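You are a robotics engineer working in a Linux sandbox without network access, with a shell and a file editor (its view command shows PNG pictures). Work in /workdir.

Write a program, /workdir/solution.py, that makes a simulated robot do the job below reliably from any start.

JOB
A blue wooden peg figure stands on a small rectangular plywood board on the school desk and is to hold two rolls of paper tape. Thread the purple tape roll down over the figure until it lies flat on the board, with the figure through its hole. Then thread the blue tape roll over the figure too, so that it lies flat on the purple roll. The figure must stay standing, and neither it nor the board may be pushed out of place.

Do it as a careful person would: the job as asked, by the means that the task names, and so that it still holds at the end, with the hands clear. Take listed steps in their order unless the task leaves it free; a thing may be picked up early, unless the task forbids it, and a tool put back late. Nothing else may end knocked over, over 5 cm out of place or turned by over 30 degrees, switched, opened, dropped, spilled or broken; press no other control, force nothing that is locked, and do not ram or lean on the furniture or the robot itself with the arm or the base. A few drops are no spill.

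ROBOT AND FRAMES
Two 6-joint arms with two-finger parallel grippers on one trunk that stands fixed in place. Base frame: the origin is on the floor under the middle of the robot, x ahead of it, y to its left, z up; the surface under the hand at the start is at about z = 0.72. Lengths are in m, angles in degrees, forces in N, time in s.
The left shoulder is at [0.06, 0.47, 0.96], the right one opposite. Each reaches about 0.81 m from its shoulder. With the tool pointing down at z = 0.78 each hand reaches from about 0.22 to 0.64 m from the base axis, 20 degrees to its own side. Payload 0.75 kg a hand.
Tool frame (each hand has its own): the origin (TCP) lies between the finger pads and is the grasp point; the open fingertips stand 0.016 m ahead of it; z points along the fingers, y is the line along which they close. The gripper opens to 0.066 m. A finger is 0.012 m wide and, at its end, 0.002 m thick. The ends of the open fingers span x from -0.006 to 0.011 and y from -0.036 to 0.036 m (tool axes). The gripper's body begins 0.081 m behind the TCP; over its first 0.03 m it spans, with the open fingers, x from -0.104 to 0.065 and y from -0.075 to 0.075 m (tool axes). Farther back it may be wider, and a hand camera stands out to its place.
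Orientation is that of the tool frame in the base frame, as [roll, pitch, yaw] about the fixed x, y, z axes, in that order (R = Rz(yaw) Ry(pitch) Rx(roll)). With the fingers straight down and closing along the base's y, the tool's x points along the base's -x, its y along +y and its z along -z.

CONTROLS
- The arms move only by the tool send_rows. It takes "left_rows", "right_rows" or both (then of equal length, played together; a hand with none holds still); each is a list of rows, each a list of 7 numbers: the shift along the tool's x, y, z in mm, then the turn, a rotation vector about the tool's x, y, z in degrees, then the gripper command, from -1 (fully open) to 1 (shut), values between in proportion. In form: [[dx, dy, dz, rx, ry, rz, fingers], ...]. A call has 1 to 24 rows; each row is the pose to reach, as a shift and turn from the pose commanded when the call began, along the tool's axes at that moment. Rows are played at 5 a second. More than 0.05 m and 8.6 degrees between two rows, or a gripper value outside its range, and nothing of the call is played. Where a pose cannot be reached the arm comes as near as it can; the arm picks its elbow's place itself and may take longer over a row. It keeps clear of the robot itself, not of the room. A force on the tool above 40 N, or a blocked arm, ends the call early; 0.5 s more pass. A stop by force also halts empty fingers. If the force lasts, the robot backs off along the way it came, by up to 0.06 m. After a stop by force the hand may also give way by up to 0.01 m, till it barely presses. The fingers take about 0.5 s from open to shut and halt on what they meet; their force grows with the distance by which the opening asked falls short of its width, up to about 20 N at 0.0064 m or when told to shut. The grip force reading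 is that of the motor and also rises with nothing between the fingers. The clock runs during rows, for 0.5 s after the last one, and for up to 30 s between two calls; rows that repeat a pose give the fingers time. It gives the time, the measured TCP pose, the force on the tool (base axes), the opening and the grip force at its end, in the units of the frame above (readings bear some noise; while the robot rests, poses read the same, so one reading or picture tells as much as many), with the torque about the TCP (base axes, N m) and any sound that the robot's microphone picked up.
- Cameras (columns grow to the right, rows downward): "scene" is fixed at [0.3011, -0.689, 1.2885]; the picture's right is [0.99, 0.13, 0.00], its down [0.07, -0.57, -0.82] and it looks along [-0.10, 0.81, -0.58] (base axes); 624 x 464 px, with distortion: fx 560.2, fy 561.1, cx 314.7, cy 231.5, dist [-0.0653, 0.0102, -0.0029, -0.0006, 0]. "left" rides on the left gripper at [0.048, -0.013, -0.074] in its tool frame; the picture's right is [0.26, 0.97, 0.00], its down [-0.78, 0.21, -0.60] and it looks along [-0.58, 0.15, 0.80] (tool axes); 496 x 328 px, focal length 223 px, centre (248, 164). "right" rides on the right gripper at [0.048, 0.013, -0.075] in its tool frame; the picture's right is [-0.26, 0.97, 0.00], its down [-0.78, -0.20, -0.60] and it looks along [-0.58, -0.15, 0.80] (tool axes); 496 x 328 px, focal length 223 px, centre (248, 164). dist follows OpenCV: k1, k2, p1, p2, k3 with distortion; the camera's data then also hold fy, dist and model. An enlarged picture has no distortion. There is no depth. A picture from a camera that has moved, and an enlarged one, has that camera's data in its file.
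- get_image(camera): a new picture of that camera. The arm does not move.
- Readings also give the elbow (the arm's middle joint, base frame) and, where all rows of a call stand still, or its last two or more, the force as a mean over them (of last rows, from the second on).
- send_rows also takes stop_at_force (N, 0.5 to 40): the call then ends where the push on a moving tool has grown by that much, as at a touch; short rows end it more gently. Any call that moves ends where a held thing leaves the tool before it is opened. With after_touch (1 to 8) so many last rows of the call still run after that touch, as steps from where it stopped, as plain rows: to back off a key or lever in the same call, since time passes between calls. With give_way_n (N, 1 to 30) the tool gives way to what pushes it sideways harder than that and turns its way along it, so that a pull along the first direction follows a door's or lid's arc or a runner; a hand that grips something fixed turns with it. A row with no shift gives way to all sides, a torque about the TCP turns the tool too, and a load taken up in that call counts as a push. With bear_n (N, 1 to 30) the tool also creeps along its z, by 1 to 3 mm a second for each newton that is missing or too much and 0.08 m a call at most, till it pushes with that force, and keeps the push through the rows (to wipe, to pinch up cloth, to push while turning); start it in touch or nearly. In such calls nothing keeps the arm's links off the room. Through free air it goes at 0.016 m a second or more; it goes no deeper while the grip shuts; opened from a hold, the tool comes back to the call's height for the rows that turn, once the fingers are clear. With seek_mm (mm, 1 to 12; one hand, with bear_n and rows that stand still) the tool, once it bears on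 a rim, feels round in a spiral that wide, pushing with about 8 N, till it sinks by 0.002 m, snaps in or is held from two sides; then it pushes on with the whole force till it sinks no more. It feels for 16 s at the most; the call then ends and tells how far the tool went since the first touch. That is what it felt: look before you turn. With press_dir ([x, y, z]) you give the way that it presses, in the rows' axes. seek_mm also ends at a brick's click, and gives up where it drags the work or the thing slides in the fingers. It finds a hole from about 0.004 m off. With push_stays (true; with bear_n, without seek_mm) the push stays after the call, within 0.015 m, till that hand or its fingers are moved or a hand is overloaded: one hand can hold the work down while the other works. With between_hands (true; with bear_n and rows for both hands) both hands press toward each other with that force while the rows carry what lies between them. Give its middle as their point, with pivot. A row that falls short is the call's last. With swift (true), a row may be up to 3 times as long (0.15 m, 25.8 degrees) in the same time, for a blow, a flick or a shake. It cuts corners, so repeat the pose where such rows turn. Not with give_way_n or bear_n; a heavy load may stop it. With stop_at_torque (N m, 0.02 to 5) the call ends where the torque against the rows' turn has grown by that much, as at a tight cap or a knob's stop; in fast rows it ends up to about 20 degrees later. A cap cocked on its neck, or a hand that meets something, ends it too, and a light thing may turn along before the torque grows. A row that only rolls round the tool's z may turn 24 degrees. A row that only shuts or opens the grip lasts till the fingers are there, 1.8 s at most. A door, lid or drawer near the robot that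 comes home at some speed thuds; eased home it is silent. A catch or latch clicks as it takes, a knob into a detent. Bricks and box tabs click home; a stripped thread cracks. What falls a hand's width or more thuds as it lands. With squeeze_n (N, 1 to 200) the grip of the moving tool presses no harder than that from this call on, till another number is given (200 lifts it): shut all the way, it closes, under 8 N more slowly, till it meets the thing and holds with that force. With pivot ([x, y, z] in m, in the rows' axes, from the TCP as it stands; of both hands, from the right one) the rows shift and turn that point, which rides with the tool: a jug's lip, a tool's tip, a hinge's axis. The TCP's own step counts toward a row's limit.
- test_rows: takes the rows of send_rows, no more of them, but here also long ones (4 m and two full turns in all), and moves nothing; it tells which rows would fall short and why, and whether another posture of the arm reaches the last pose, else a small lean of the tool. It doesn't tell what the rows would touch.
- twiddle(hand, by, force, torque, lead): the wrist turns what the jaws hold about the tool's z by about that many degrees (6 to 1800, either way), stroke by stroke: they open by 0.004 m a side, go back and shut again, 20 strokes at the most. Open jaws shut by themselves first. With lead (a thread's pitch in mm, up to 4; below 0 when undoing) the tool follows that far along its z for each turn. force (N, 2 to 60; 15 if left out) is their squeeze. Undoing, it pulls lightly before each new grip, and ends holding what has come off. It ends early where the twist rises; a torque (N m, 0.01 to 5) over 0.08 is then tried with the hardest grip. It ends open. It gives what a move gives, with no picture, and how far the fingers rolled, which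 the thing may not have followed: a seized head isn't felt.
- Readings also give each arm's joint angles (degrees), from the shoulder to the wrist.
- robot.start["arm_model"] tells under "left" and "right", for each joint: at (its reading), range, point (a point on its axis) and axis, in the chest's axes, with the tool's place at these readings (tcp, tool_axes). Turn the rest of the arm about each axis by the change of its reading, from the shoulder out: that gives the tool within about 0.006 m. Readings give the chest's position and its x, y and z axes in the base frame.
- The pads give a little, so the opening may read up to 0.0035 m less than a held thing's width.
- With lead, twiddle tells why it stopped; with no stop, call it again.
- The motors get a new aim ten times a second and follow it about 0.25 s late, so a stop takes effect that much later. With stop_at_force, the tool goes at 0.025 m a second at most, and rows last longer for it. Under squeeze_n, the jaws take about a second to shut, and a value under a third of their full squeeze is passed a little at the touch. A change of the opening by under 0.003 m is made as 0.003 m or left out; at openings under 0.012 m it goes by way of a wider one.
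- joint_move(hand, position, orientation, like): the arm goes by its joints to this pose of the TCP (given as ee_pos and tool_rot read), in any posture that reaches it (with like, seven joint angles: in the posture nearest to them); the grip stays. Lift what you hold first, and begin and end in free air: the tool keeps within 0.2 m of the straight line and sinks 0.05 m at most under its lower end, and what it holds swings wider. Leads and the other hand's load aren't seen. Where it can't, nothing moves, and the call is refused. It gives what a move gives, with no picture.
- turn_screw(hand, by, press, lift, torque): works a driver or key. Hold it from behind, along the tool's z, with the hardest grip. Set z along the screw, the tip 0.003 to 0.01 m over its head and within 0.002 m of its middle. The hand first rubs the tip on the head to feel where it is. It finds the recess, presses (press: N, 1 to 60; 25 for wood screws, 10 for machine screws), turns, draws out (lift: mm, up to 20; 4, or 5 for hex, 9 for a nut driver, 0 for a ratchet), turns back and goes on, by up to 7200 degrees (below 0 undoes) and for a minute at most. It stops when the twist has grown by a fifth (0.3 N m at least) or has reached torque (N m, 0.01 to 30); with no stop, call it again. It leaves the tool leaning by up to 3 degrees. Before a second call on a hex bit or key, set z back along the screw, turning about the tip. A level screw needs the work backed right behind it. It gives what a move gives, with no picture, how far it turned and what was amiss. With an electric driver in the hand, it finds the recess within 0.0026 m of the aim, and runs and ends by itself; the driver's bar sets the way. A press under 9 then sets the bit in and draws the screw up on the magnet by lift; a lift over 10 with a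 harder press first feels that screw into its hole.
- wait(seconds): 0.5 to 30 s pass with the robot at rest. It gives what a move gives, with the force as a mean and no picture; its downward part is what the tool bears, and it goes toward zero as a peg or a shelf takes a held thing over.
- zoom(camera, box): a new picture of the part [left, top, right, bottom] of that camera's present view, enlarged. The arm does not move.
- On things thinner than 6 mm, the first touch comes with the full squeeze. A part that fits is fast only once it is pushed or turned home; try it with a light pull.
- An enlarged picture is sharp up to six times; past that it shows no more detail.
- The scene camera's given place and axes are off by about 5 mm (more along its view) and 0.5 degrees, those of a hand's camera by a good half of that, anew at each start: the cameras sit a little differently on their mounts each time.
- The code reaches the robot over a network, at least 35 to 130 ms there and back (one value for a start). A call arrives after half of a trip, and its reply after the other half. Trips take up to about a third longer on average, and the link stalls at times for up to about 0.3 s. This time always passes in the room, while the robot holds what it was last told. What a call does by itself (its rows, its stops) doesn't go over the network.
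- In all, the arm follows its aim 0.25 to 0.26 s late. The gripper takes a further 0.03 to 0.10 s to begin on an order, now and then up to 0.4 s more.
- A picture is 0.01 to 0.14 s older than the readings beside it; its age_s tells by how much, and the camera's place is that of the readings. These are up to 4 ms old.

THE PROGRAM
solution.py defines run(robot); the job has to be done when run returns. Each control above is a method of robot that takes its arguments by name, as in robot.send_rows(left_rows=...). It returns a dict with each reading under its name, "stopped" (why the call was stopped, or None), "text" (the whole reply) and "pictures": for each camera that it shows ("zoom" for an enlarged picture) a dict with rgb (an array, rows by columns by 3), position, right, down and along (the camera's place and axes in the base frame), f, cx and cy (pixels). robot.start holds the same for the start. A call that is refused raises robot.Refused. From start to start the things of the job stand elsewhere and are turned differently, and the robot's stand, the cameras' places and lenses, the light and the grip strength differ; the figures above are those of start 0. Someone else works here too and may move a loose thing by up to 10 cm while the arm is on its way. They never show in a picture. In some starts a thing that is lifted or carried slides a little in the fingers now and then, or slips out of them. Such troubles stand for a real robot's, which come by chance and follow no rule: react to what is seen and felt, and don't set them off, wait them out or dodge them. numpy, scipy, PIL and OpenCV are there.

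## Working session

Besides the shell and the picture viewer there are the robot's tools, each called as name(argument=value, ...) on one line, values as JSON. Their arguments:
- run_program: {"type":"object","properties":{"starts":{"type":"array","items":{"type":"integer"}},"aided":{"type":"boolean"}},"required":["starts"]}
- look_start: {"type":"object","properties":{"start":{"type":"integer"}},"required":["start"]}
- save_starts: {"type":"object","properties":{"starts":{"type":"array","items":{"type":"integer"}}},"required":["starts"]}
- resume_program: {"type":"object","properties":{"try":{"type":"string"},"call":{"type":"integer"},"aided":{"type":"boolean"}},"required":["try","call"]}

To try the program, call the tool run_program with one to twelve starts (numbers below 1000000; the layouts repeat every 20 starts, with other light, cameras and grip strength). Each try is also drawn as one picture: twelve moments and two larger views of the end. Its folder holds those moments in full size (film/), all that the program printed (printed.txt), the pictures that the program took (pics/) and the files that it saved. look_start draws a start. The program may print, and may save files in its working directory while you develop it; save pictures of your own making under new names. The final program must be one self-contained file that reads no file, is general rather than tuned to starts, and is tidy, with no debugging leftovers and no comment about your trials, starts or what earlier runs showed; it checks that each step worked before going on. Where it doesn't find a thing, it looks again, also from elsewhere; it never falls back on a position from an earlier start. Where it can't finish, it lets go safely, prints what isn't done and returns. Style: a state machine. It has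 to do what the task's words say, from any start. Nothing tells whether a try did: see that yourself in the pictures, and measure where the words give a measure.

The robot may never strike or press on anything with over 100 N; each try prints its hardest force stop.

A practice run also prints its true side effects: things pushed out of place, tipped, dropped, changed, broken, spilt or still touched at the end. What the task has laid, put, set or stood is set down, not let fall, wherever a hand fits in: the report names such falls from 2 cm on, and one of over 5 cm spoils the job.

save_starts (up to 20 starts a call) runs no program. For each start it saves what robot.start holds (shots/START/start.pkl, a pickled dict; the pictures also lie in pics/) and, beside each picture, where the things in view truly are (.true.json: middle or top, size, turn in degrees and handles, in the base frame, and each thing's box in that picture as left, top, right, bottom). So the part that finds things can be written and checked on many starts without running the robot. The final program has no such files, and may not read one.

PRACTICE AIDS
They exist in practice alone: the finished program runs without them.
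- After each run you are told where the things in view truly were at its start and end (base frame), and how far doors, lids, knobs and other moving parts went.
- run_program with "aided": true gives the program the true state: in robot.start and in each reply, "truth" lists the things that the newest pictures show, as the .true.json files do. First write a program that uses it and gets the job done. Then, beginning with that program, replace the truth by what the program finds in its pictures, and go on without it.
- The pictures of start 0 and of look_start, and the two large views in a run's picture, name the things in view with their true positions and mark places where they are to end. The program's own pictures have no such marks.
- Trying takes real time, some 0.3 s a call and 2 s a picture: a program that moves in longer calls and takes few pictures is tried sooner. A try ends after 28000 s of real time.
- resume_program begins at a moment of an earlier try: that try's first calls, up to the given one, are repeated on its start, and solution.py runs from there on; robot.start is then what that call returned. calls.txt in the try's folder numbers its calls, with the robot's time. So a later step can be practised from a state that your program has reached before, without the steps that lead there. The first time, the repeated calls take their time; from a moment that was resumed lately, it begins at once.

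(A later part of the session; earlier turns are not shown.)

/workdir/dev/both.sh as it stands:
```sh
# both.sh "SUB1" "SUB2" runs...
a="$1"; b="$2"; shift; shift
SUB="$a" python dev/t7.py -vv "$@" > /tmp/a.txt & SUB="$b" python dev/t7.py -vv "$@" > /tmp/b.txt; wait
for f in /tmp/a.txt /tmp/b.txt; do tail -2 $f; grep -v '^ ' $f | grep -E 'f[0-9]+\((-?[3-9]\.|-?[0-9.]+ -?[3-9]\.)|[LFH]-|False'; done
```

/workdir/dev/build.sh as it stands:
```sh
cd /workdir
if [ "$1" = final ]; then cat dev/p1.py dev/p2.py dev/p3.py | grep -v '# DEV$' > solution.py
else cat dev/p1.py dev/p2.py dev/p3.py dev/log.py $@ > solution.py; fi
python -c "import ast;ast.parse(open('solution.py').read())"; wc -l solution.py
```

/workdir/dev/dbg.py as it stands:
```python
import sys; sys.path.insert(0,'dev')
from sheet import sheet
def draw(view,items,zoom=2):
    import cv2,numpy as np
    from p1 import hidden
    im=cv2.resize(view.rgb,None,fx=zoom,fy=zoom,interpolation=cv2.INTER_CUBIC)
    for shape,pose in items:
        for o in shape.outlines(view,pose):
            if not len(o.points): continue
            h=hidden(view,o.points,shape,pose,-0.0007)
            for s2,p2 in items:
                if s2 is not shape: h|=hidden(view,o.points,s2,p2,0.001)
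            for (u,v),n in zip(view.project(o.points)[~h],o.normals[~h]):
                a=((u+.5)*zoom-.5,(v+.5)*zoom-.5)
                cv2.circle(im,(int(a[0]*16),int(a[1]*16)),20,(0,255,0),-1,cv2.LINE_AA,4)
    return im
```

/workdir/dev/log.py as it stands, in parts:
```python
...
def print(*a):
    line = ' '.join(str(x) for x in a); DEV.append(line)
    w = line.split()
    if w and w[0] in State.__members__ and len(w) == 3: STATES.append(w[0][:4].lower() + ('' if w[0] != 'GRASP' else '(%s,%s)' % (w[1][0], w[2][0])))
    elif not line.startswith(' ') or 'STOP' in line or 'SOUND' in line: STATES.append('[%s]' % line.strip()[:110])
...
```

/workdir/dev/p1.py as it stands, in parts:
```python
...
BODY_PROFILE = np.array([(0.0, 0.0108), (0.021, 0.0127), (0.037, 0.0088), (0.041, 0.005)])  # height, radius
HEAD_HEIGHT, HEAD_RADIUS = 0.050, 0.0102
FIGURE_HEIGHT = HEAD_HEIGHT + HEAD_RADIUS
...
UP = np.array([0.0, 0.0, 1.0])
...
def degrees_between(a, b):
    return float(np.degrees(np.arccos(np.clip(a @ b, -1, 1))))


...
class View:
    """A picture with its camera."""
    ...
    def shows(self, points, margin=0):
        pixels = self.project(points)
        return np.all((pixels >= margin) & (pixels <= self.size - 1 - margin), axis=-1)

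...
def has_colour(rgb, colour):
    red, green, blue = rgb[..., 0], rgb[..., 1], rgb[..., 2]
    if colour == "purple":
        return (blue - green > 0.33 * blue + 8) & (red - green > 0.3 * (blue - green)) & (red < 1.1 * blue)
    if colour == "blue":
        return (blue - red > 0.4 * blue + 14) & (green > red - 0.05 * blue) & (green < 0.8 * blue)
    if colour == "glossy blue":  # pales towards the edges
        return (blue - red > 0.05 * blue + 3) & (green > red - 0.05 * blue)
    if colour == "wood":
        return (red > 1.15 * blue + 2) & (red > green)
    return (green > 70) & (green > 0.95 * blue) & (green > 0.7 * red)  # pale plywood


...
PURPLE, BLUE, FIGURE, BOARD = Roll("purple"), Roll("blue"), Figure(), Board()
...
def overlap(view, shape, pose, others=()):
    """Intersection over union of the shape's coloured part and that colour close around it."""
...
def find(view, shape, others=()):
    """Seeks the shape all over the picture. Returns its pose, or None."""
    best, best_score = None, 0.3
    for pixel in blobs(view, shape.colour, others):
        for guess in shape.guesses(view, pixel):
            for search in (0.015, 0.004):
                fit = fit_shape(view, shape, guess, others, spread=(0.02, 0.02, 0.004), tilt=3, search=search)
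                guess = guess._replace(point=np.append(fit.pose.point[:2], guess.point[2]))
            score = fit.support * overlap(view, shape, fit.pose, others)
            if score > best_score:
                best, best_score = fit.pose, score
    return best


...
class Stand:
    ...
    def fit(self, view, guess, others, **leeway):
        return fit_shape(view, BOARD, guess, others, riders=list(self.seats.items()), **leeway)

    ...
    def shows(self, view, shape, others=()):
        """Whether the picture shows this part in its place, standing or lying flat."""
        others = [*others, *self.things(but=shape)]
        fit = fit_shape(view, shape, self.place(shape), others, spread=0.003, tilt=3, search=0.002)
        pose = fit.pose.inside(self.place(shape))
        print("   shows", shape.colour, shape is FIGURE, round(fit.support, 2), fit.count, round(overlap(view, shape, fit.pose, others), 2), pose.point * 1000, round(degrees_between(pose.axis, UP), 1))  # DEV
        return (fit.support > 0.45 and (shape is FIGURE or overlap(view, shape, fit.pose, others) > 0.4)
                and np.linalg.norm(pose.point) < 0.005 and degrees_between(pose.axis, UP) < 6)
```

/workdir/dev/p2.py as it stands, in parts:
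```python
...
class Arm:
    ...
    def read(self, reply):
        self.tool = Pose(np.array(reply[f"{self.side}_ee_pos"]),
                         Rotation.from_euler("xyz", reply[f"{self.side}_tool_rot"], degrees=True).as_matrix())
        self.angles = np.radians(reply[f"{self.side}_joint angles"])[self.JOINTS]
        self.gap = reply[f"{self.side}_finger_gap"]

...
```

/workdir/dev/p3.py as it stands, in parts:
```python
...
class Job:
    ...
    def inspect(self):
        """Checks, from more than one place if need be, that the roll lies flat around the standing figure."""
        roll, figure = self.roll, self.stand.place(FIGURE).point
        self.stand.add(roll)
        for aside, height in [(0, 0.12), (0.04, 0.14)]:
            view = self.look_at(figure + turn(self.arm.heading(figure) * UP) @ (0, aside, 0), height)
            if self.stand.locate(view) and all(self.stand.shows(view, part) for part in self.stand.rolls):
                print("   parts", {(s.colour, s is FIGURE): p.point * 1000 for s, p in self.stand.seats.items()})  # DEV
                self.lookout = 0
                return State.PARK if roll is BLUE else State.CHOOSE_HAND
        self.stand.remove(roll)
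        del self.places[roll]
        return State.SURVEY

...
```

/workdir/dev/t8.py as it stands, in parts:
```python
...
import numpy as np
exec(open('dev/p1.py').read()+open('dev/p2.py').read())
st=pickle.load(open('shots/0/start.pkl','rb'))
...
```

View /workdir/pics/s.png

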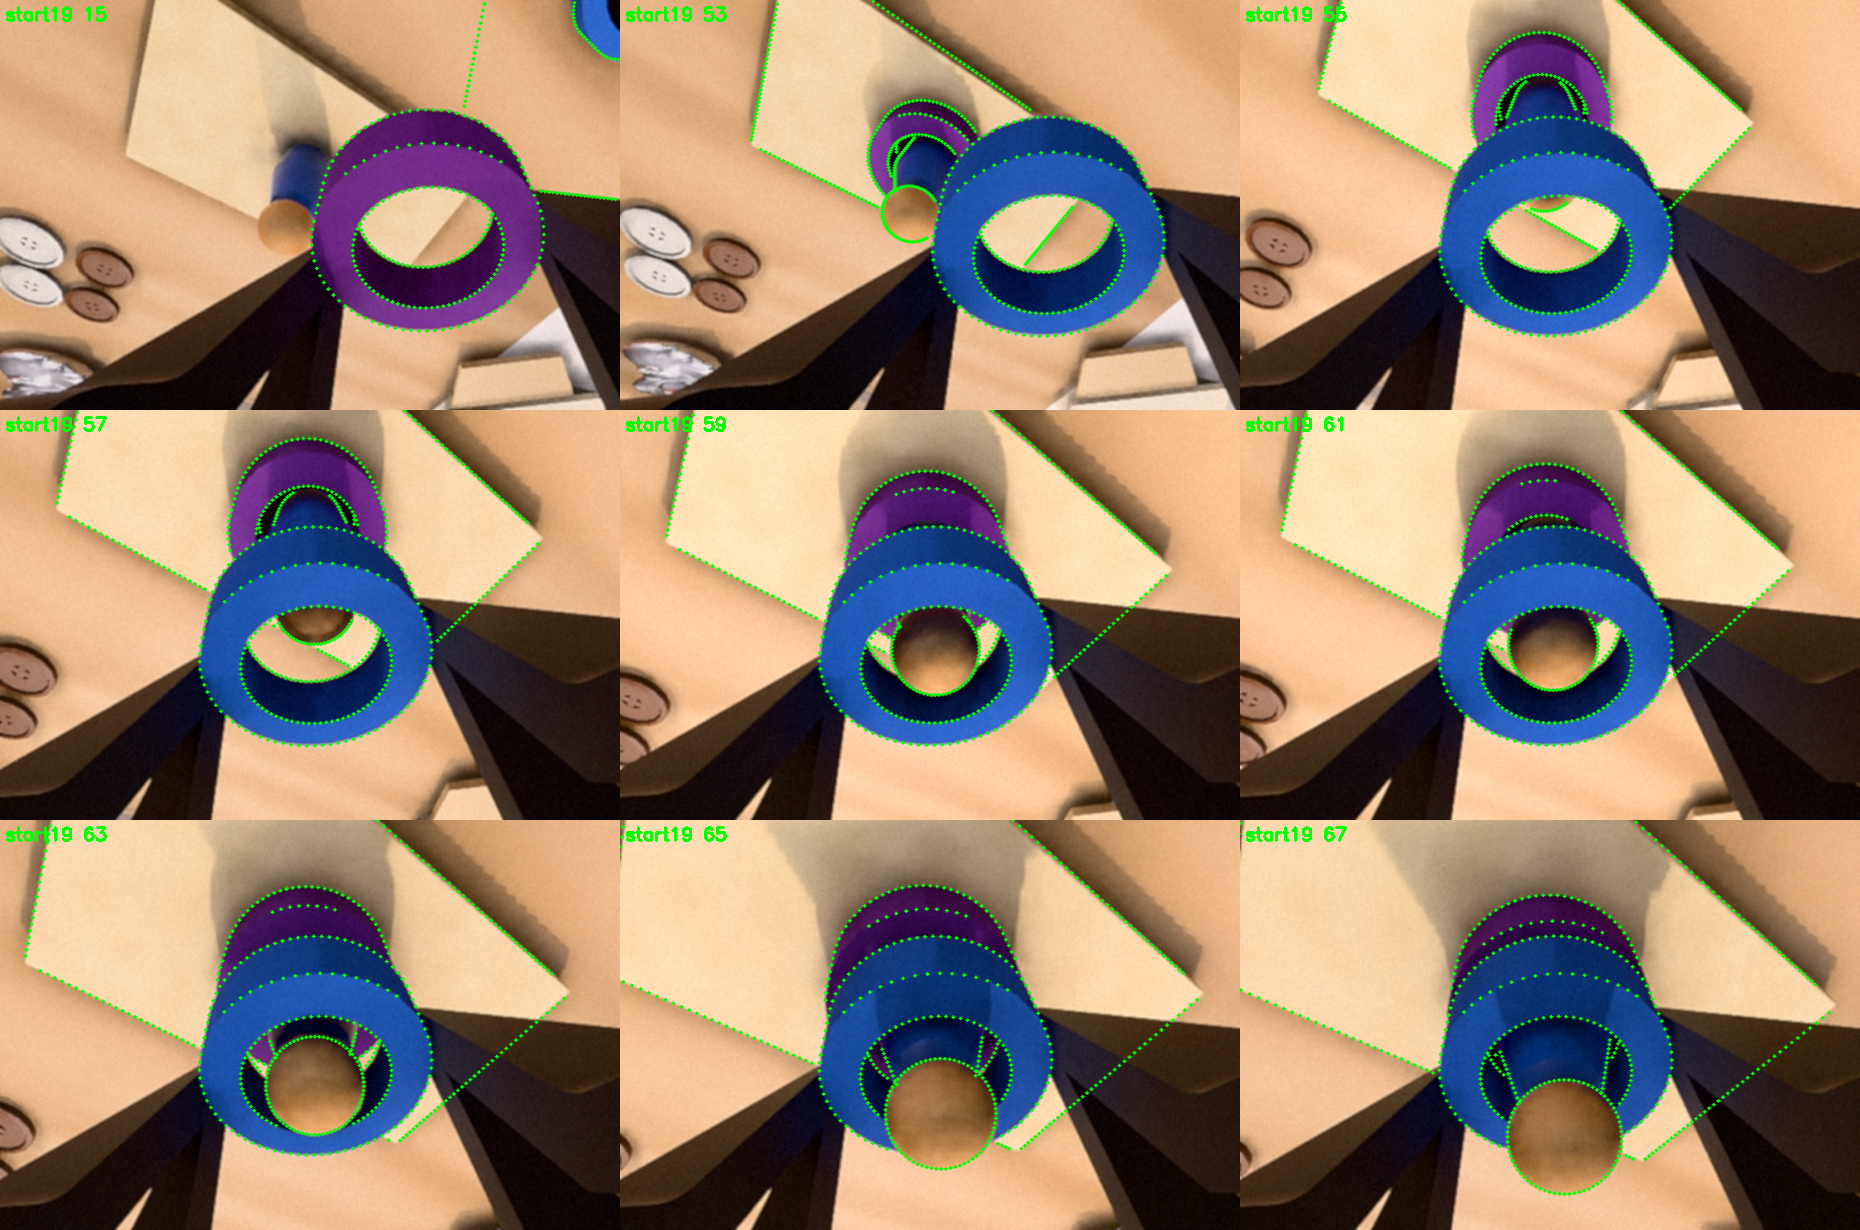

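```bash
cd /workdir; python - <<'E'
s=open('dev/p1.py').read()
s=s.replace("score = fit.support * overlap(view, shape, fit.pose, others)\n","score = fit.support * overlap(view, shape, fit.pose, others) * min(fit.count / 60, 1)\n")
s=s.replace("""        return (fit.support > 0.45 and (shape is FIGURE or overlap(view, shape, fit.pose, others) > 0.4)
                and np.linalg""","""        coloured = shape is FIGURE or overlap(view, shape, fit.pose, others) > 0.4
        return (fit.support > 0.45 and fit.count > 40 and coloured
                and np.linalg""")
open('dev/p1.py','w').write(s)
E
time sh dev/both.sh "" "4) > 0.35 *=>4) > 0.25 *" runs/009* runs/010* runs/008* | cut -c1-260; grep shows /tmp/a.txt | awk '{print $(NF>0?1:1), $2, $0}' | sed 's/glossy blue/fig/' | awk '{print $4,$5,$6,$7,$8}' | sort | head -0; python - <<'E'
import re,numpy as np
for k in ('glossy blue True','purple False','blue False'):
    v=np.array([[float(x) for x in l.split(k)[1].split()[:3]] for l in open('/tmp/a.txt') if l.startswith('   shows '+k)])
    print(k,len(v),v.min(0),np.percentile(v,5,axis=0),np.median(v,axis=0))
E
```

```text
n 324 mean [-0.4  0.1  0.5] rms [0.87, 0.62, 0.7] max [ 2.4  2.7  2.4]
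h 75 [-0.2  0.3  0.6] [ 0.7  0.9  0.5] h 60 [-0.6  0.3  0.8] [ 0.4  0.5  0.5] h 47 [-1.2  0.2  0.7] [ 0.6  0.4  0.3] h 35 [-0.7  0.1  0.5] [ 0.6  0.5  0.5] h 20 [-0.3 -0.0  0.4] [ 0.6  0.4  0.4] h 0 [ 0.3 -0.4  0.1] [ 0.8  0.5  0.4] 
009_start10 l lean 19 l97(-1.7 -5.3 0.5) f80(-0.2 -2.7 0.2) f79(0.5 -2.6 0.5) f66(0.0 -1.3 0.1) f53(-1.7 -0.2 0.7) f41(-1.9 -0.3 0.6) f31(-1.0 0.4 1.0) f23(-0.7 -0.0 0.3) INSPECT True [False, True]
009_start11 r lean 27 l100(-1.5 3.1 -1.5) f84(-1.1 1.0 0.0) f83(-0.6 0.0 0.4) f64(-0.1 0.8 0.5) f49(-1.6 -0.2 1.0) f39(-1.2 -0.2 1.2) f33(-0.4 -0.8 0.4) f27(-1.1 -0.6 0.3) INSPECT True [False, True]
009_start13 r lean 10 l109(0.2 1.2 -0.9) f82(1.0 0.7 -0.0) f64(0.3 -0.0 0.6) f50(-0.5 0.6 0.5) f52(-0.9 0.1 0.6) f41(-0.5 0.7 0.7) f33(-0.5 0.8 0.3) f31(-0.6 -0.1 0.1) f27(-0.2 -0.2 0.2) f26(0.0 0.5 0.5) INSPECT True [False, True]
009_start15 r lean 10 l113(-1.1 1.8 -0.9) f85(0.3 0.8 1.2) f67(-1.4 0.8 0.6) f55(-1.3 0.9 0.5) f41(-0.4 0.6 1.0) f30(-0.6 0.5 0.2) f24(-0.8 -0.2 0.7) INSPECT True [False, True]
009_start2 r lean 9 l112(-5.3 1.5 5.1) f83(-0.2 0.3 0.2) f81(0.4 0.1 0.5) f66(-0.4 -0.2 0.6) f54(-0.9 0.0 0.2) f43(-1.0 0.1 0.3) f31(-0.6 -0.9 0.9) f25(-0.8 -0.4 0.3) INSPECT True [False, True]
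010_start16 r lean 10 l108(-0.2 1.0 -0.2) f85(0.0 0.3 0.8) f65(-0.5 0.6 0.9) f55(-0.9 -0.0 1.3) f42(0.2 0.1 0.2) f28(0.1 0.4 -0.1) f26(0.4 -0.1 0.3) INSPECT True [False, True]
010_start17 r lean 20 l103(0.7 1.2 -0.6) f81(-0.6 -0.5 1.1) f80(-0.5 0.4 0.9) f68(-1.0 -0.1 0.3) f56(-1.0 0.7 0.7) f45(-1.2 0.3 0.2) f33(-0.6 0.2 0.6) f27(-0.3 -0.2 0.4) f24(0.6 -0.2 0.5) INSPECT True [False, True]
010_start18 r lean 14 l105(0.8 2.9 -3.2) f83(-0.7 2.2 1.0) f80(-1.1 1.5 0.3) f67(-0.4 0.9 0.7) f55(-1.1 -0.5 1.0) f40(-0.4 -0.8 -0.3) f30(-0.5 -0.0 0.4) f27(0.2 -0.9 0.1) INSPECT True [False, True]
010_start19 r lean 10 l109(3.4 2.8 -0.4) f84(-0.7 1.2 0.7) f66(-0.8 0.7 0.8) f53(-1.0 -0.2 0.9) f53(-1.2 0.5 0.5) f41(-0.8 0.2 -0.1) f30(0.0 0.1 0.7) f25(0.4 -0.3 -0.1) INSPECT True [False, True]
010_start20 r lean 16 l110(-1.3 0.3 -0.8) f86(-0.7 -0.1 1.1) f66(-0.7 0.7 0.8) f54(-1.7 -0.1 1.0) f42(-0.1 0.4 0.5) f30(0.3 0.3 0.0) f25(-0.6 -0.2 0.3) INSPECT True [False, True]
010_start21 r lean 20 l98(0.9 1.3 -0.3) f84(-0.3 0.4 0.9) f68(-0.8 0.0 0.3) f56(-1.8 0.2 1.0) f42(-0.9 0.8 1.1) f32(-1.1 0.6 0.2) f26(-0.6 0.3 0.7) INSPECT True [False, True]
010_start22 r lean 10 l111(-3.8 1.0 2.5) f88(0.5 0.9 0.7) f66(-0.2 0.2 0.4) f54(-0.9 0.1 1.1) f41(-0.4 0.4 0.8) f32(0.5 -0.3 0.8) f26(0.0 -0.6 0.1) INSPECT True [False, True]
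010_start23 r lean 10 l107(-2.5 0.2 -0.4) f86(-1.0 0.8 1.2) f63(-0.5 0.3 0.6) f50(-0.6 0.6 0.8) f39(-0.5 -0.3 0.6) f29(-0.3 0.4 0.6) f23(0.1 0.5 0.1) INSPECT True [False, True]
008_start10 r lean 21 l97(-0.1 -0.1 -0.9) f104(0.0 0.0 1.5) f141(-3.3 2.1 1.6) 
008_start2 r lean 9 15:L- 17:L- 19:L- 
008_start3 r lean 10 55:L- l86(1.9 -0.2 1.0) f65(-0.4 -0.1 1.0) f52(-1.0 -0.6 0.6) f41(-0.3 -0.0 0.4) f30(0.1 -0.4 0.6) f25(-0.2 -0.5 0.7) INSPECT True [True, True]
008_start5 r lean 14 95:L- 97:L- 99:L- 101:L- l43(0.8 -0.1 -0.9) f31(-0.3 0.0 -0.1) f29(0.7 -0.1 0.2) INSPECT True [False, True]
008_start6 r lean 16 l99(-0.1 0.2 0.3) f87(0.6 -0.2 0.1) f64(-0.7 -0.8 0.8) f54(-1.0 -0.5 1.2) f41(-0.6 -0.9 0.3) f28(-0.0 -0.3 0.2) f25(-0.2 -0.9 -0.0) INSPECT True [False, True]
008_start7 r lean 10 l102(0.2 0.9 0.6) f110(-2.0 0.2 0.6) f143(3.9 -5.3 0.4) f82(0.0 -0.1 0.8) f82(-0.1 0.0 0.7) f64(-0.8 0.4 0.8) f53(-0.2 0.2 1.2) f41(-0.5 0.4 0.5) f31(-0.5 0.4 0.4) f19(1.0 0.5 -0.3) f13(0.9 -0.9 -0.4) f8(-0.1 -0.4 0.9) INSPECT True [True]
008_start7 r lean 22 l102(-0.4 0.7 0.5) f85(-0.4 -0.3 0.6) f66(-0.7 -0.1 0.3) f54(-1.7 0.2 1.0) f43(-2.0 0.1 0.6) f31(-0.2 0.5 -0.0) f25(0.1 0.5 0.4) INSPECT True [False, True]
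008_start8 r lean 29 l93(-1.1 0.3 1.2) f109(0.1 1.4 1.3) f142(-3.2 2.3 3.5) f86(-0.4 0.2 0.9) f99(-1.3 0.0 1.1) f110(0.1 0.3 0.9) f83(-0.9 0.4 1.6) f64(-1.1 0.4 2.4) f49(-1.8 0.2 -0.2) f38(-1.3 0.4 0.5) f25(-0.1 -0.7 -0.3) f14(0.1 -0.5 -0.0) f8(0.9 -1.0 0.0) I
008_start8 r lean 30 l96(-3.7 0.9 -0.6) f86(-1.8 0.5 -0.4) f66(0.3 0.6 1.2) f54(-1.8 0.4 0.4) f39(-1.6 1.0 0.9) f32(-1.2 -0.1 0.5) f28(-1.2 0.7 0.9) f23(-0.1 0.4 0.3) INSPECT True [False, True]
008_start9 r lean 24 l111(0.4 1.3 -1.4) f65(-1.3 -0.3 1.3) f63(-1.2 0.7 0.9) f51(-2.4 -0.3 0.6) f51(-2.4 -0.1 0.9) f40(-1.2 -0.1 1.3) f31(-0.7 -0.4 0.2) f26(-1.2 -0.2 0.9) INSPECT True [False, True]
n 324 mean [-0.4  0.1  0.5] rms [0.88, 0.59, 0.71] max [ 2.4  2.4  2.3]
h 75 [-0.2  0.3  0.6] [ 0.7  0.8  0.5] h 60 [-0.6  0.3  0.8] [ 0.4  0.5  0.5] h 47 [-1.2  0.2  0.7] [ 0.6  0.4  0.3] h 35 [-0.8  0.1  0.6] [ 0.6  0.5  0.5] h 20 [-0.3 -0.0  0.4] [ 0.6  0.4  0.4] h 0 [ 0.2 -0.4  0.2] [ 0.8  0.5  0.4] 
009_start10 l lean 19 l96(2.8 -2.4 -0.9) f80(0.1 -1.1 0.5) f79(0.7 -1.1 0.9) f66(0.1 -1.1 0.2) f53(-1.7 -0.2 0.7) f41(-2.0 -0.5 0.6) f31(-1.2 0.1 1.2) f24(-1.7 -0.3 1.0) INSPECT True [False, True]
009_start11 r lean 27 l100(-1.6 3.1 -1.5) f84(-1.1 1.1 0.0) f83(-0.6 0.0 0.4) f64(-0.1 0.8 0.5) f49(-1.6 -0.2 0.9) f39(-1.2 -0.2 1.2) f33(-0.4 -0.8 0.4) f27(-1.1 -0.6 0.3) INSPECT True [False, True]
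009_start13 r lean 10 l109(0.2 1.2 -0.9) f82(1.0 0.7 -0.0) f64(0.3 -0.0 0.6) f50(-0.5 0.6 0.5) f52(-0.8 0.1 0.6) f41(-0.5 0.7 0.6) f33(-0.5 0.8 0.3) f31(-0.6 -0.1 0.1) f27(-0.2 -0.2 0.2) f26(0.0 0.5 0.5) INSPECT True [False, True]
009_start15 r lean 10 l113(-1.0 1.8 -0.9) f85(0.2 0.8 1.2) f67(-1.4 0.8 0.6) f55(-1.3 0.9 0.5) f41(-0.4 0.6 1.0) f30(-0.6 0.5 0.2) f24(-0.8 -0.2 0.7) INSPECT True [False, True]
009_start2 r lean 9 l112(-5.3 1.5 5.2) f83(-0.2 0.3 0.2) f81(0.3 0.1 0.5) f66(-0.4 -0.2 0.6) f54(-0.9 0.0 0.2) f43(-1.0 0.1 0.3) f31(-0.6 -0.9 0.9) f25(-0.8 -0.4 0.3) INSPECT True [False, True]
010_start16 r lean 10 l108(-0.2 1.0 -0.2) f85(0.0 0.3 0.8) f65(-0.5 0.6 0.9) f55(-0.9 -0.0 1.3) f42(0.2 0.1 0.2) f28(0.0 0.5 -0.1) f26(0.4 -0.1 0.3) INSPECT True [False, True]
010_start17 r lean 20 l103(0.7 1.1 -0.5) f81(-0.5 -0.5 1.1) f80(-0.5 0.4 0.9) f68(-1.0 -0.1 0.3) f56(-1.0 0.7 0.7) f45(-1.2 0.3 0.2) f33(-0.6 0.2 0.6) f27(-0.3 -0.2 0.4) f24(0.6 -0.2 0.5) INSPECT True [False, True]
010_start18 r lean 14 l105(0.8 2.9 -3.2) f83(-0.7 2.2 1.0) f80(-1.1 1.5 0.3) f67(-0.4 0.9 0.7) f55(-1.1 -0.5 1.0) f40(-0.4 -0.8 -0.2) f30(-0.5 0.0 0.4) f27(0.2 -0.8 0.1) INSPECT True [False, True]
010_start19 r lean 10 l109(3.4 2.8 -0.4) f84(-0.5 1.2 0.6) f66(-0.7 0.6 0.7) f53(-1.0 -0.2 0.8) f53(-1.1 0.5 0.4) f41(-0.8 0.3 -0.1) f30(0.0 0.2 0.7) f25(0.4 -0.1 -0.1) INSPECT True [False, True]
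010_start20 r lean 16 l110(-1.3 0.3 -0.8) f86(-0.7 -0.1 1.1) f66(-0.7 0.7 0.8) f54(-1.7 -0.1 1.0) f42(-0.1 0.4 0.5) f30(0.3 0.3 0.0) f25(-0.6 -0.2 0.3) INSPECT True [False, True]
010_start21 r lean 20 l98(0.9 1.3 -0.3) f84(-0.3 0.4 0.9) f68(-0.8 0.0 0.3) f56(-1.8 0.2 1.0) f42(-0.9 0.8 1.1) f32(-1.1 0.6 0.2) f26(-0.6 0.3 0.7) INSPECT True [False, True]
010_start22 r lean 10 l109(-3.1 0.9 0.5) f88(-0.1 0.8 0.5) f66(-0.3 0.4 0.4) f54(-1.0 0.1 1.1) f41(-0.4 0.3 0.8) f32(0.5 -0.4 0.8) f26(0.0 -0.7 0.1) INSPECT True [False, True]
010_start23 r lean 10 l107(-2.5 0.2 -0.4) f86(-1.0 0.8 1.2) f63(-0.5 0.3 0.6) f50(-0.6 0.6 0.8) f39(-0.5 -0.3 0.6) f29(-0.3 0.4 0.5) f23(0.1 0.5 0.1) INSPECT True [False, True]
008_start10 r lean 21 l97(-0.1 -0.1 -0.9) f104(0.0 0.0 1.5) f141(-3.2 2.0 1.5) 
008_start2 r lean 9 15:L- 17:L- 19:L- 
008_start3 r lean 10 55:L- l86(1.9 -0.2 1.0) f65(-0.4 -0.1 1.0) f52(-1.0 -0.6 0.6) f41(-0.3 -0.0 0.4) f30(0.1 -0.4 0.6) f25(-0.2 -0.5 0.7) INSPECT True [True, True]
008_start5 r lean 14 95:L- 97:L- 99:L- 101:L- l43(0.8 -0.1 -0.9) f31(-0.3 0.0 -0.1) f29(0.7 -0.1 0.2) INSPECT True [False, True]
008_start6 r lean 16 l99(-0.1 0.2 0.4) f87(0.6 -0.2 0.1) f64(-0.7 -0.8 0.8) f54(-1.0 -0.5 1.2) f41(-0.6 -0.9 0.3) f28(-0.0 -0.3 0.2) f25(-0.2 -0.9 -0.1) INSPECT True [False, True]
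008_start7 r lean 10 l102(0.2 0.9 0.6) f110(-2.0 0.2 0.6) f143(3.9 -5.3 0.4) f82(0.0 -0.1 0.8) f82(-0.1 0.0 0.7) f64(-0.8 0.4 0.8) f53(-0.2 0.2 1.2) f41(-0.5 0.3 0.5) f31(-0.5 0.4 0.4) f19(1.0 0.5 -0.3) f13(0.9 -0.9 -0.4) f8(-0.1 -0.4 0.9) INSPECT True [True]
008_start7 r lean 22 l102(-0.4 0.7 0.5) f85(-0.4 -0.3 0.6) f66(-0.7 -0.1 0.3) f54(-1.7 0.2 1.0) f43(-2.0 0.1 0.6) f31(-0.2 0.5 -0.0) f25(0.1 0.4 0.4) INSPECT True [False, True]
008_start8 r lean 29 l93(-1.1 0.3 1.2) f109(0.1 1.4 1.3) f142(-3.2 2.3 3.5) f86(-0.4 0.2 0.9) f99(-1.3 0.0 1.1) f110(0.1 0.3 0.9) f83(-0.9 0.4 1.6) f64(-1.1 0.4 2.3) f49(-1.8 0.2 -0.2) f38(-1.3 0.3 0.4) f25(-0.4 -0.6 -0.2) f15(-0.2 -0.4 0.1) f8(0.5 -0.9 0.1) I
008_start8 r lean 30 l96(-3.6 0.9 -0.6) f86(-1.7 0.5 -0.4) f66(0.3 0.7 1.3) f54(-1.7 0.4 0.5) f39(-1.6 1.0 0.9) f32(-1.2 -0.2 0.5) f28(-1.1 0.7 0.8) f23(-0.2 0.4 0.3) INSPECT True [False, True]
008_start9 r lean 24 l111(0.7 1.4 -1.5) f65(-1.4 -0.3 1.4) f63(-1.2 0.7 0.9) f51(-2.4 -0.3 0.6) f51(-2.4 -0.1 0.9) f40(-1.2 -0.1 1.3) f31(-0.7 -0.4 0.2) f26(-1.2 -0.2 0.9) INSPECT True [False, True]
glossy blue True 95 [ 0.64 18.    0.  ] [ 0.76  38.9    0.182] [ 0.88 93.    0.87]
purple False 44 [ 0.57 24.    0.47] [ 0.6    31.3     0.5635] [ 0.92  92.5    0.795]
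blue False 22 [  0.9 101.    0.7] [  0.901 106.05    0.721] [  0.96 112.5    0.78]
real	1m51.678s
user	3m41.248s
sys	0m0.360s
```

```bash
cd /workdir; head -c 1500 dev/t1.py; ls shots | head -50 | tr '\n' ' '; grep -l "shots" dev/t*.py
```

```text
import sys,pickle,time; sys.path.insert(0,'dev')
from p1 import *
from dbg import *
np.set_printoptions(precision=2,suppress=True,linewidth=200)
for i in range(0,20):
  s=pickle.load(open(f'shots/{i}/start.pkl','rb'));o=[]
  for c in ('right','left'):
    R=Rotation.from_euler('xyz',s[c+'_tool_rot'],degrees=True).as_matrix()
    d=fingertip_shift(View(s['pictures'][c]),np.array(s[c+'_ee_pos']),R,c); o.append(None if d is None else d*1000)
  print(i,*o)
log=pickle.load(open('runs/003_start0/log.pkl','rb'))
ims=[]
for l in log:
    if l['kind']!='pic': continue
    v=View(l['pic'])
    if 'z' not in l['tag']: 
        d=fingertip_shift(v,l['p'],l['R'],'right'); print('tip',d*1000)
    v=View(l['pic'],l['R']@d)
    if l['tag'].startswith('roll'): sh=Roll('purple'); tr=np.array([.29,-.221,.7275])
    else: sh=Figure(); tr=np.array([.41,-.11,.728])
    t=time.time()
    f=fit_shape(v,sh,Pose(tr,UP),search=0.015); f=fit_shape(v,sh,Pose(f.pose.point,UP))
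    print(l['tag'],(f.pose.point-tr)*1000,np.degrees(f.pose.axis[:2]),f.support,f.overlap,time.time()-t)
    ims.append((l['tag'],draw(v,[(sh,f.pose)],3)[:480,400:1100]))
sheet(ims,'pics/s.png',cols=3,w=620)
0 1 10 11 12 13 14 15 16 17 18 19 2 3 4 5 6 7 8 9 dev/t1.py
dev/t5.py
dev/t6.py
dev/t8.py
dev/tips.py
```

```bash
cd /workdir; python - <<'E'
s=open('dev/p1.py').read()
a=s.index("        coloured = shape is FIGURE")
s=s[:a]+"""        plain = fit.count > 40 if shape is FIGURE else overlap(view, shape, fit.pose, others) > 0.4
        return plain and fit.support > 0.45 and np.linalg.norm(pose.point) < 0.005 and degrees_between(pose.axis, UP) < 6
"""
s=s.replace("4) > 0.35 *","4) > 0.3 *").replace("HEAD_HEIGHT, HEAD_RADIUS = 0.050,","HEAD_HEIGHT, HEAD_RADIUS = 0.0502,")
open('dev/p1.py','w').write(s)
s=open('dev/p3.py').read()
s=s.replace("all(self.stand.shows(view, part) for part in self.stand.rolls)","self.stand.shows(view, roll)")
open('dev/p3.py','w').write(s)
E
sh dev/build.sh; cat dev/t8.py | head -30; python dev/t8.py 2>&1 | tail -24 | cut -c1-200
```

```text
1179 solution.py
import sys,pickle; sys.path.insert(0,'dev')
import numpy as np
exec(open('dev/p1.py').read()+open('dev/p2.py').read())
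st=pickle.load(open('shots/0/start.pkl','rb'))
class R: start=st
for side in ('right','left'):
    arm=Arm(R,side); v=View(st['pictures'][side])
    for spot in [(0.02,0.045,0.085),(0.02,-0.045,0.085),(0.01,0.05,0.085),(0.01,-0.05,0.085),(0.0,0.05,0.09),(0.0,-0.05,0.09),(0.005,0.06,0.09),(0.005,-0.06,0.09)]:
        out=[]
        for lean in (10,20,30,38):
            ax=tool_axes(0,np.radians(lean)); W=arm.tool.frame@ax.T  # world->drawn
            fig=Pose(arm.tool.point+arm.tool.frame@spot-W@(0.03*UP),W); roll=Pose(arm.tool.point+arm.tool.frame@(0.004,0,0.012),W)
            pts=np.vstack([o.points for o in FIGURE.outlines(v,fig)]); b=np.vstack([o.points for o in BOARD.outlines(v,Pose(fig.point,W@turn(UP*(1.0 if side=='right' else -1.0))))])
            f=lambda p:np.mean(v.shows(p,8)&~hidden(v,p,PURPLE,roll,0.002))
            rel=roll.inside(fig).point*1000
            out.append('%.2f/%.2f (%d,%d) v%d-%d'%(f(pts),f(b),rel[0],rel[2],v.project(pts)[:,1].min(),v.project(pts)[:,1].max()))
        print(side,spot,*out)
right (0.02, 0.045, 0.085) 0.92/0.43 (3,104) v4-68 0.86/0.51 (-9,104) v-3-73 0.81/0.49 (-22,101) v-10-78 0.80/0.46 (-32,97) v-16-81
right (0.02, -0.045, 0.085) 1.00/0.48 (3,104) v42-106 0.93/0.43 (-9,104) v36-110 0.89/0.43 (-22,101) v30-113 0.87/0.50 (-32,97) v27-115
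right (0.01, 0.05, 0.085) 1.00/0.43 (-6,102) v19-82 1.00/0.44 (-19,100) v12-87 0.94/0.53 (-31,96) v5-92 0.90/0.52 (-40,91) v0-94
right (0.01, -0.05, 0.085) 0.90/0.63 (-6,102) v58-121 0.81/0.52 (-19,100) v52-125 0.80/0.52 (-31,96) v48-128 0.78/0.55 (-40,91) v45-130
right (0.0, 0.05, 0.09) 1.00/0.47 (-17,106) v34-95 1.00/0.42 (-30,101) v27-100 1.00/0.47 (-42,95) v21-103 1.00/0.57 (-51,89) v17-106
right (0.0, -0.05, 0.09) 0.63/0.74 (-17,106) v69-131 0.62/0.60 (-30,101) v65-134 0.62/0.60 (-42,95) v60-137 0.61/0.64 (-51,89) v58-138
right (0.005, 0.06, 0.09) 1.00/0.45 (-12,106) v22-84 1.00/0.47 (-25,103) v15-88 1.00/0.55 (-38,98) v9-92 0.94/0.52 (-47,92) v4-95
right (0.005, -0.06, 0.09) 1.00/0.71 (-12,106) v66-128 1.00/0.59 (-25,103) v61-131 1.00/0.60 (-38,98) v57-134 0.93/0.64 (-47,92) v54-136
left (0.02, 0.045, 0.085) 1.00/0.49 (3,104) v40-103 0.93/0.40 (-9,104) v34-108 0.88/0.40 (-22,101) v28-111 0.86/0.48 (-32,97) v24-113
left (0.02, -0.045, 0.085) 0.88/0.41 (3,104) v2-65 0.83/0.49 (-9,104) v-6-70 0.80/0.48 (-22,101) v-13-75 0.78/0.45 (-32,97) v-19-78
left (0.01, 0.05, 0.085) 0.90/0.62 (-6,102) v56-119 0.82/0.50 (-19,100) v50-123 0.79/0.49 (-31,96) v46-126 0.78/0.52 (-40,91) v42-128
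left (0.01, -0.05, 0.085) 1.00/0.41 (-6,102) v16-80 1.00/0.42 (-19,100) v9-85 0.91/0.52 (-31,96) v2-89 0.88/0.51 (-40,91) v-2-92
left (0.0, 0.05, 0.09) 0.63/0.73 (-17,106) v68-129 0.62/0.60 (-30,101) v63-132 0.62/0.58 (-42,95) v58-135 0.62/0.61 (-51,89) v56-137
left (0.0, -0.05, 0.09) 1.00/0.45 (-17,106) v31-93 1.00/0.40 (-30,101) v25-97 1.00/0.44 (-42,95) v19-101 1.00/0.56 (-51,89) v15-103
left (0.005, 0.06, 0.09) 1.00/0.69 (-12,106) v65-126 1.00/0.57 (-25,103) v60-129 1.00/0.58 (-38,98) v55-132 0.94/0.61 (-47,92) v52-134
left (0.005, -0.06, 0.09) 1.00/0.42 (-12,106) v20-81 1.00/0.44 (-25,103) v12-86 0.96/0.54 (-38,98) v6-90 0.91/0.51 (-47,92) v1-92
```

```bash
cd /workdir; cat > dev/t11.py <<'E'
import sys,pickle,json,glob
import numpy as np
np.set_printoptions(precision=0,suppress=True,linewidth=220,sign=' ',floatmode='fixed')
exec(open('dev/p1.py').read())
for d in sorted(glob.glob('shots/*'),key=lambda d:int(d[6:])):
    if len(sys.argv)>1 and int(d[6:])<int(sys.argv[1]): continue
    st=pickle.load(open(d+'/start.pkl','rb')); v=View(st['pictures']['scene'])
    T=json.load(open(glob.glob(d+'/pics/*scene*.true.json')[0])); T=T if isinstance(T,list) else next(x for x in T.values() if isinstance(x,list))
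    pl={r:find(v,r) for r in (PURPLE,BLUE)}; pl[FIGURE]=find(v,FIGURE,[(r,p) for r,p in pl.items() if p])
    out=[]
    for s,p in pl.items():
        c=[np.array(t['centre']) for t in T if t['name']==('wooden peg figure' if s is FIGURE else 'paper tape roll')]
        out.append('None' if p is None else '%.0f'%(1000*min([np.linalg.norm((x-p.point)[:2]) for x in c] or [9])))
    print(d[6:]+':',*out,end=' | ')
E
python dev/t11.py
```

```text
0: 9 11 8 | 1: 9 15 11 | 2: 7 7 6 | 3: 11 11 13 | 4: 11 9 9 | 5: 9 6 7 | 6: 4 3 3 | 7: 9 8 8 | 8: 9 9 8 | 9: 5 4 5 | 10: 9 9 9 | 11: 2 2 2 | 12: 12 17 14 | 13: 7 4 7 | 14: 11 11 11 | 15: 3 4 2 | 16: 7 7 6 | 17: 9 11 11 | 18: 1 2 1 | 19: 6 6 6 | 
```

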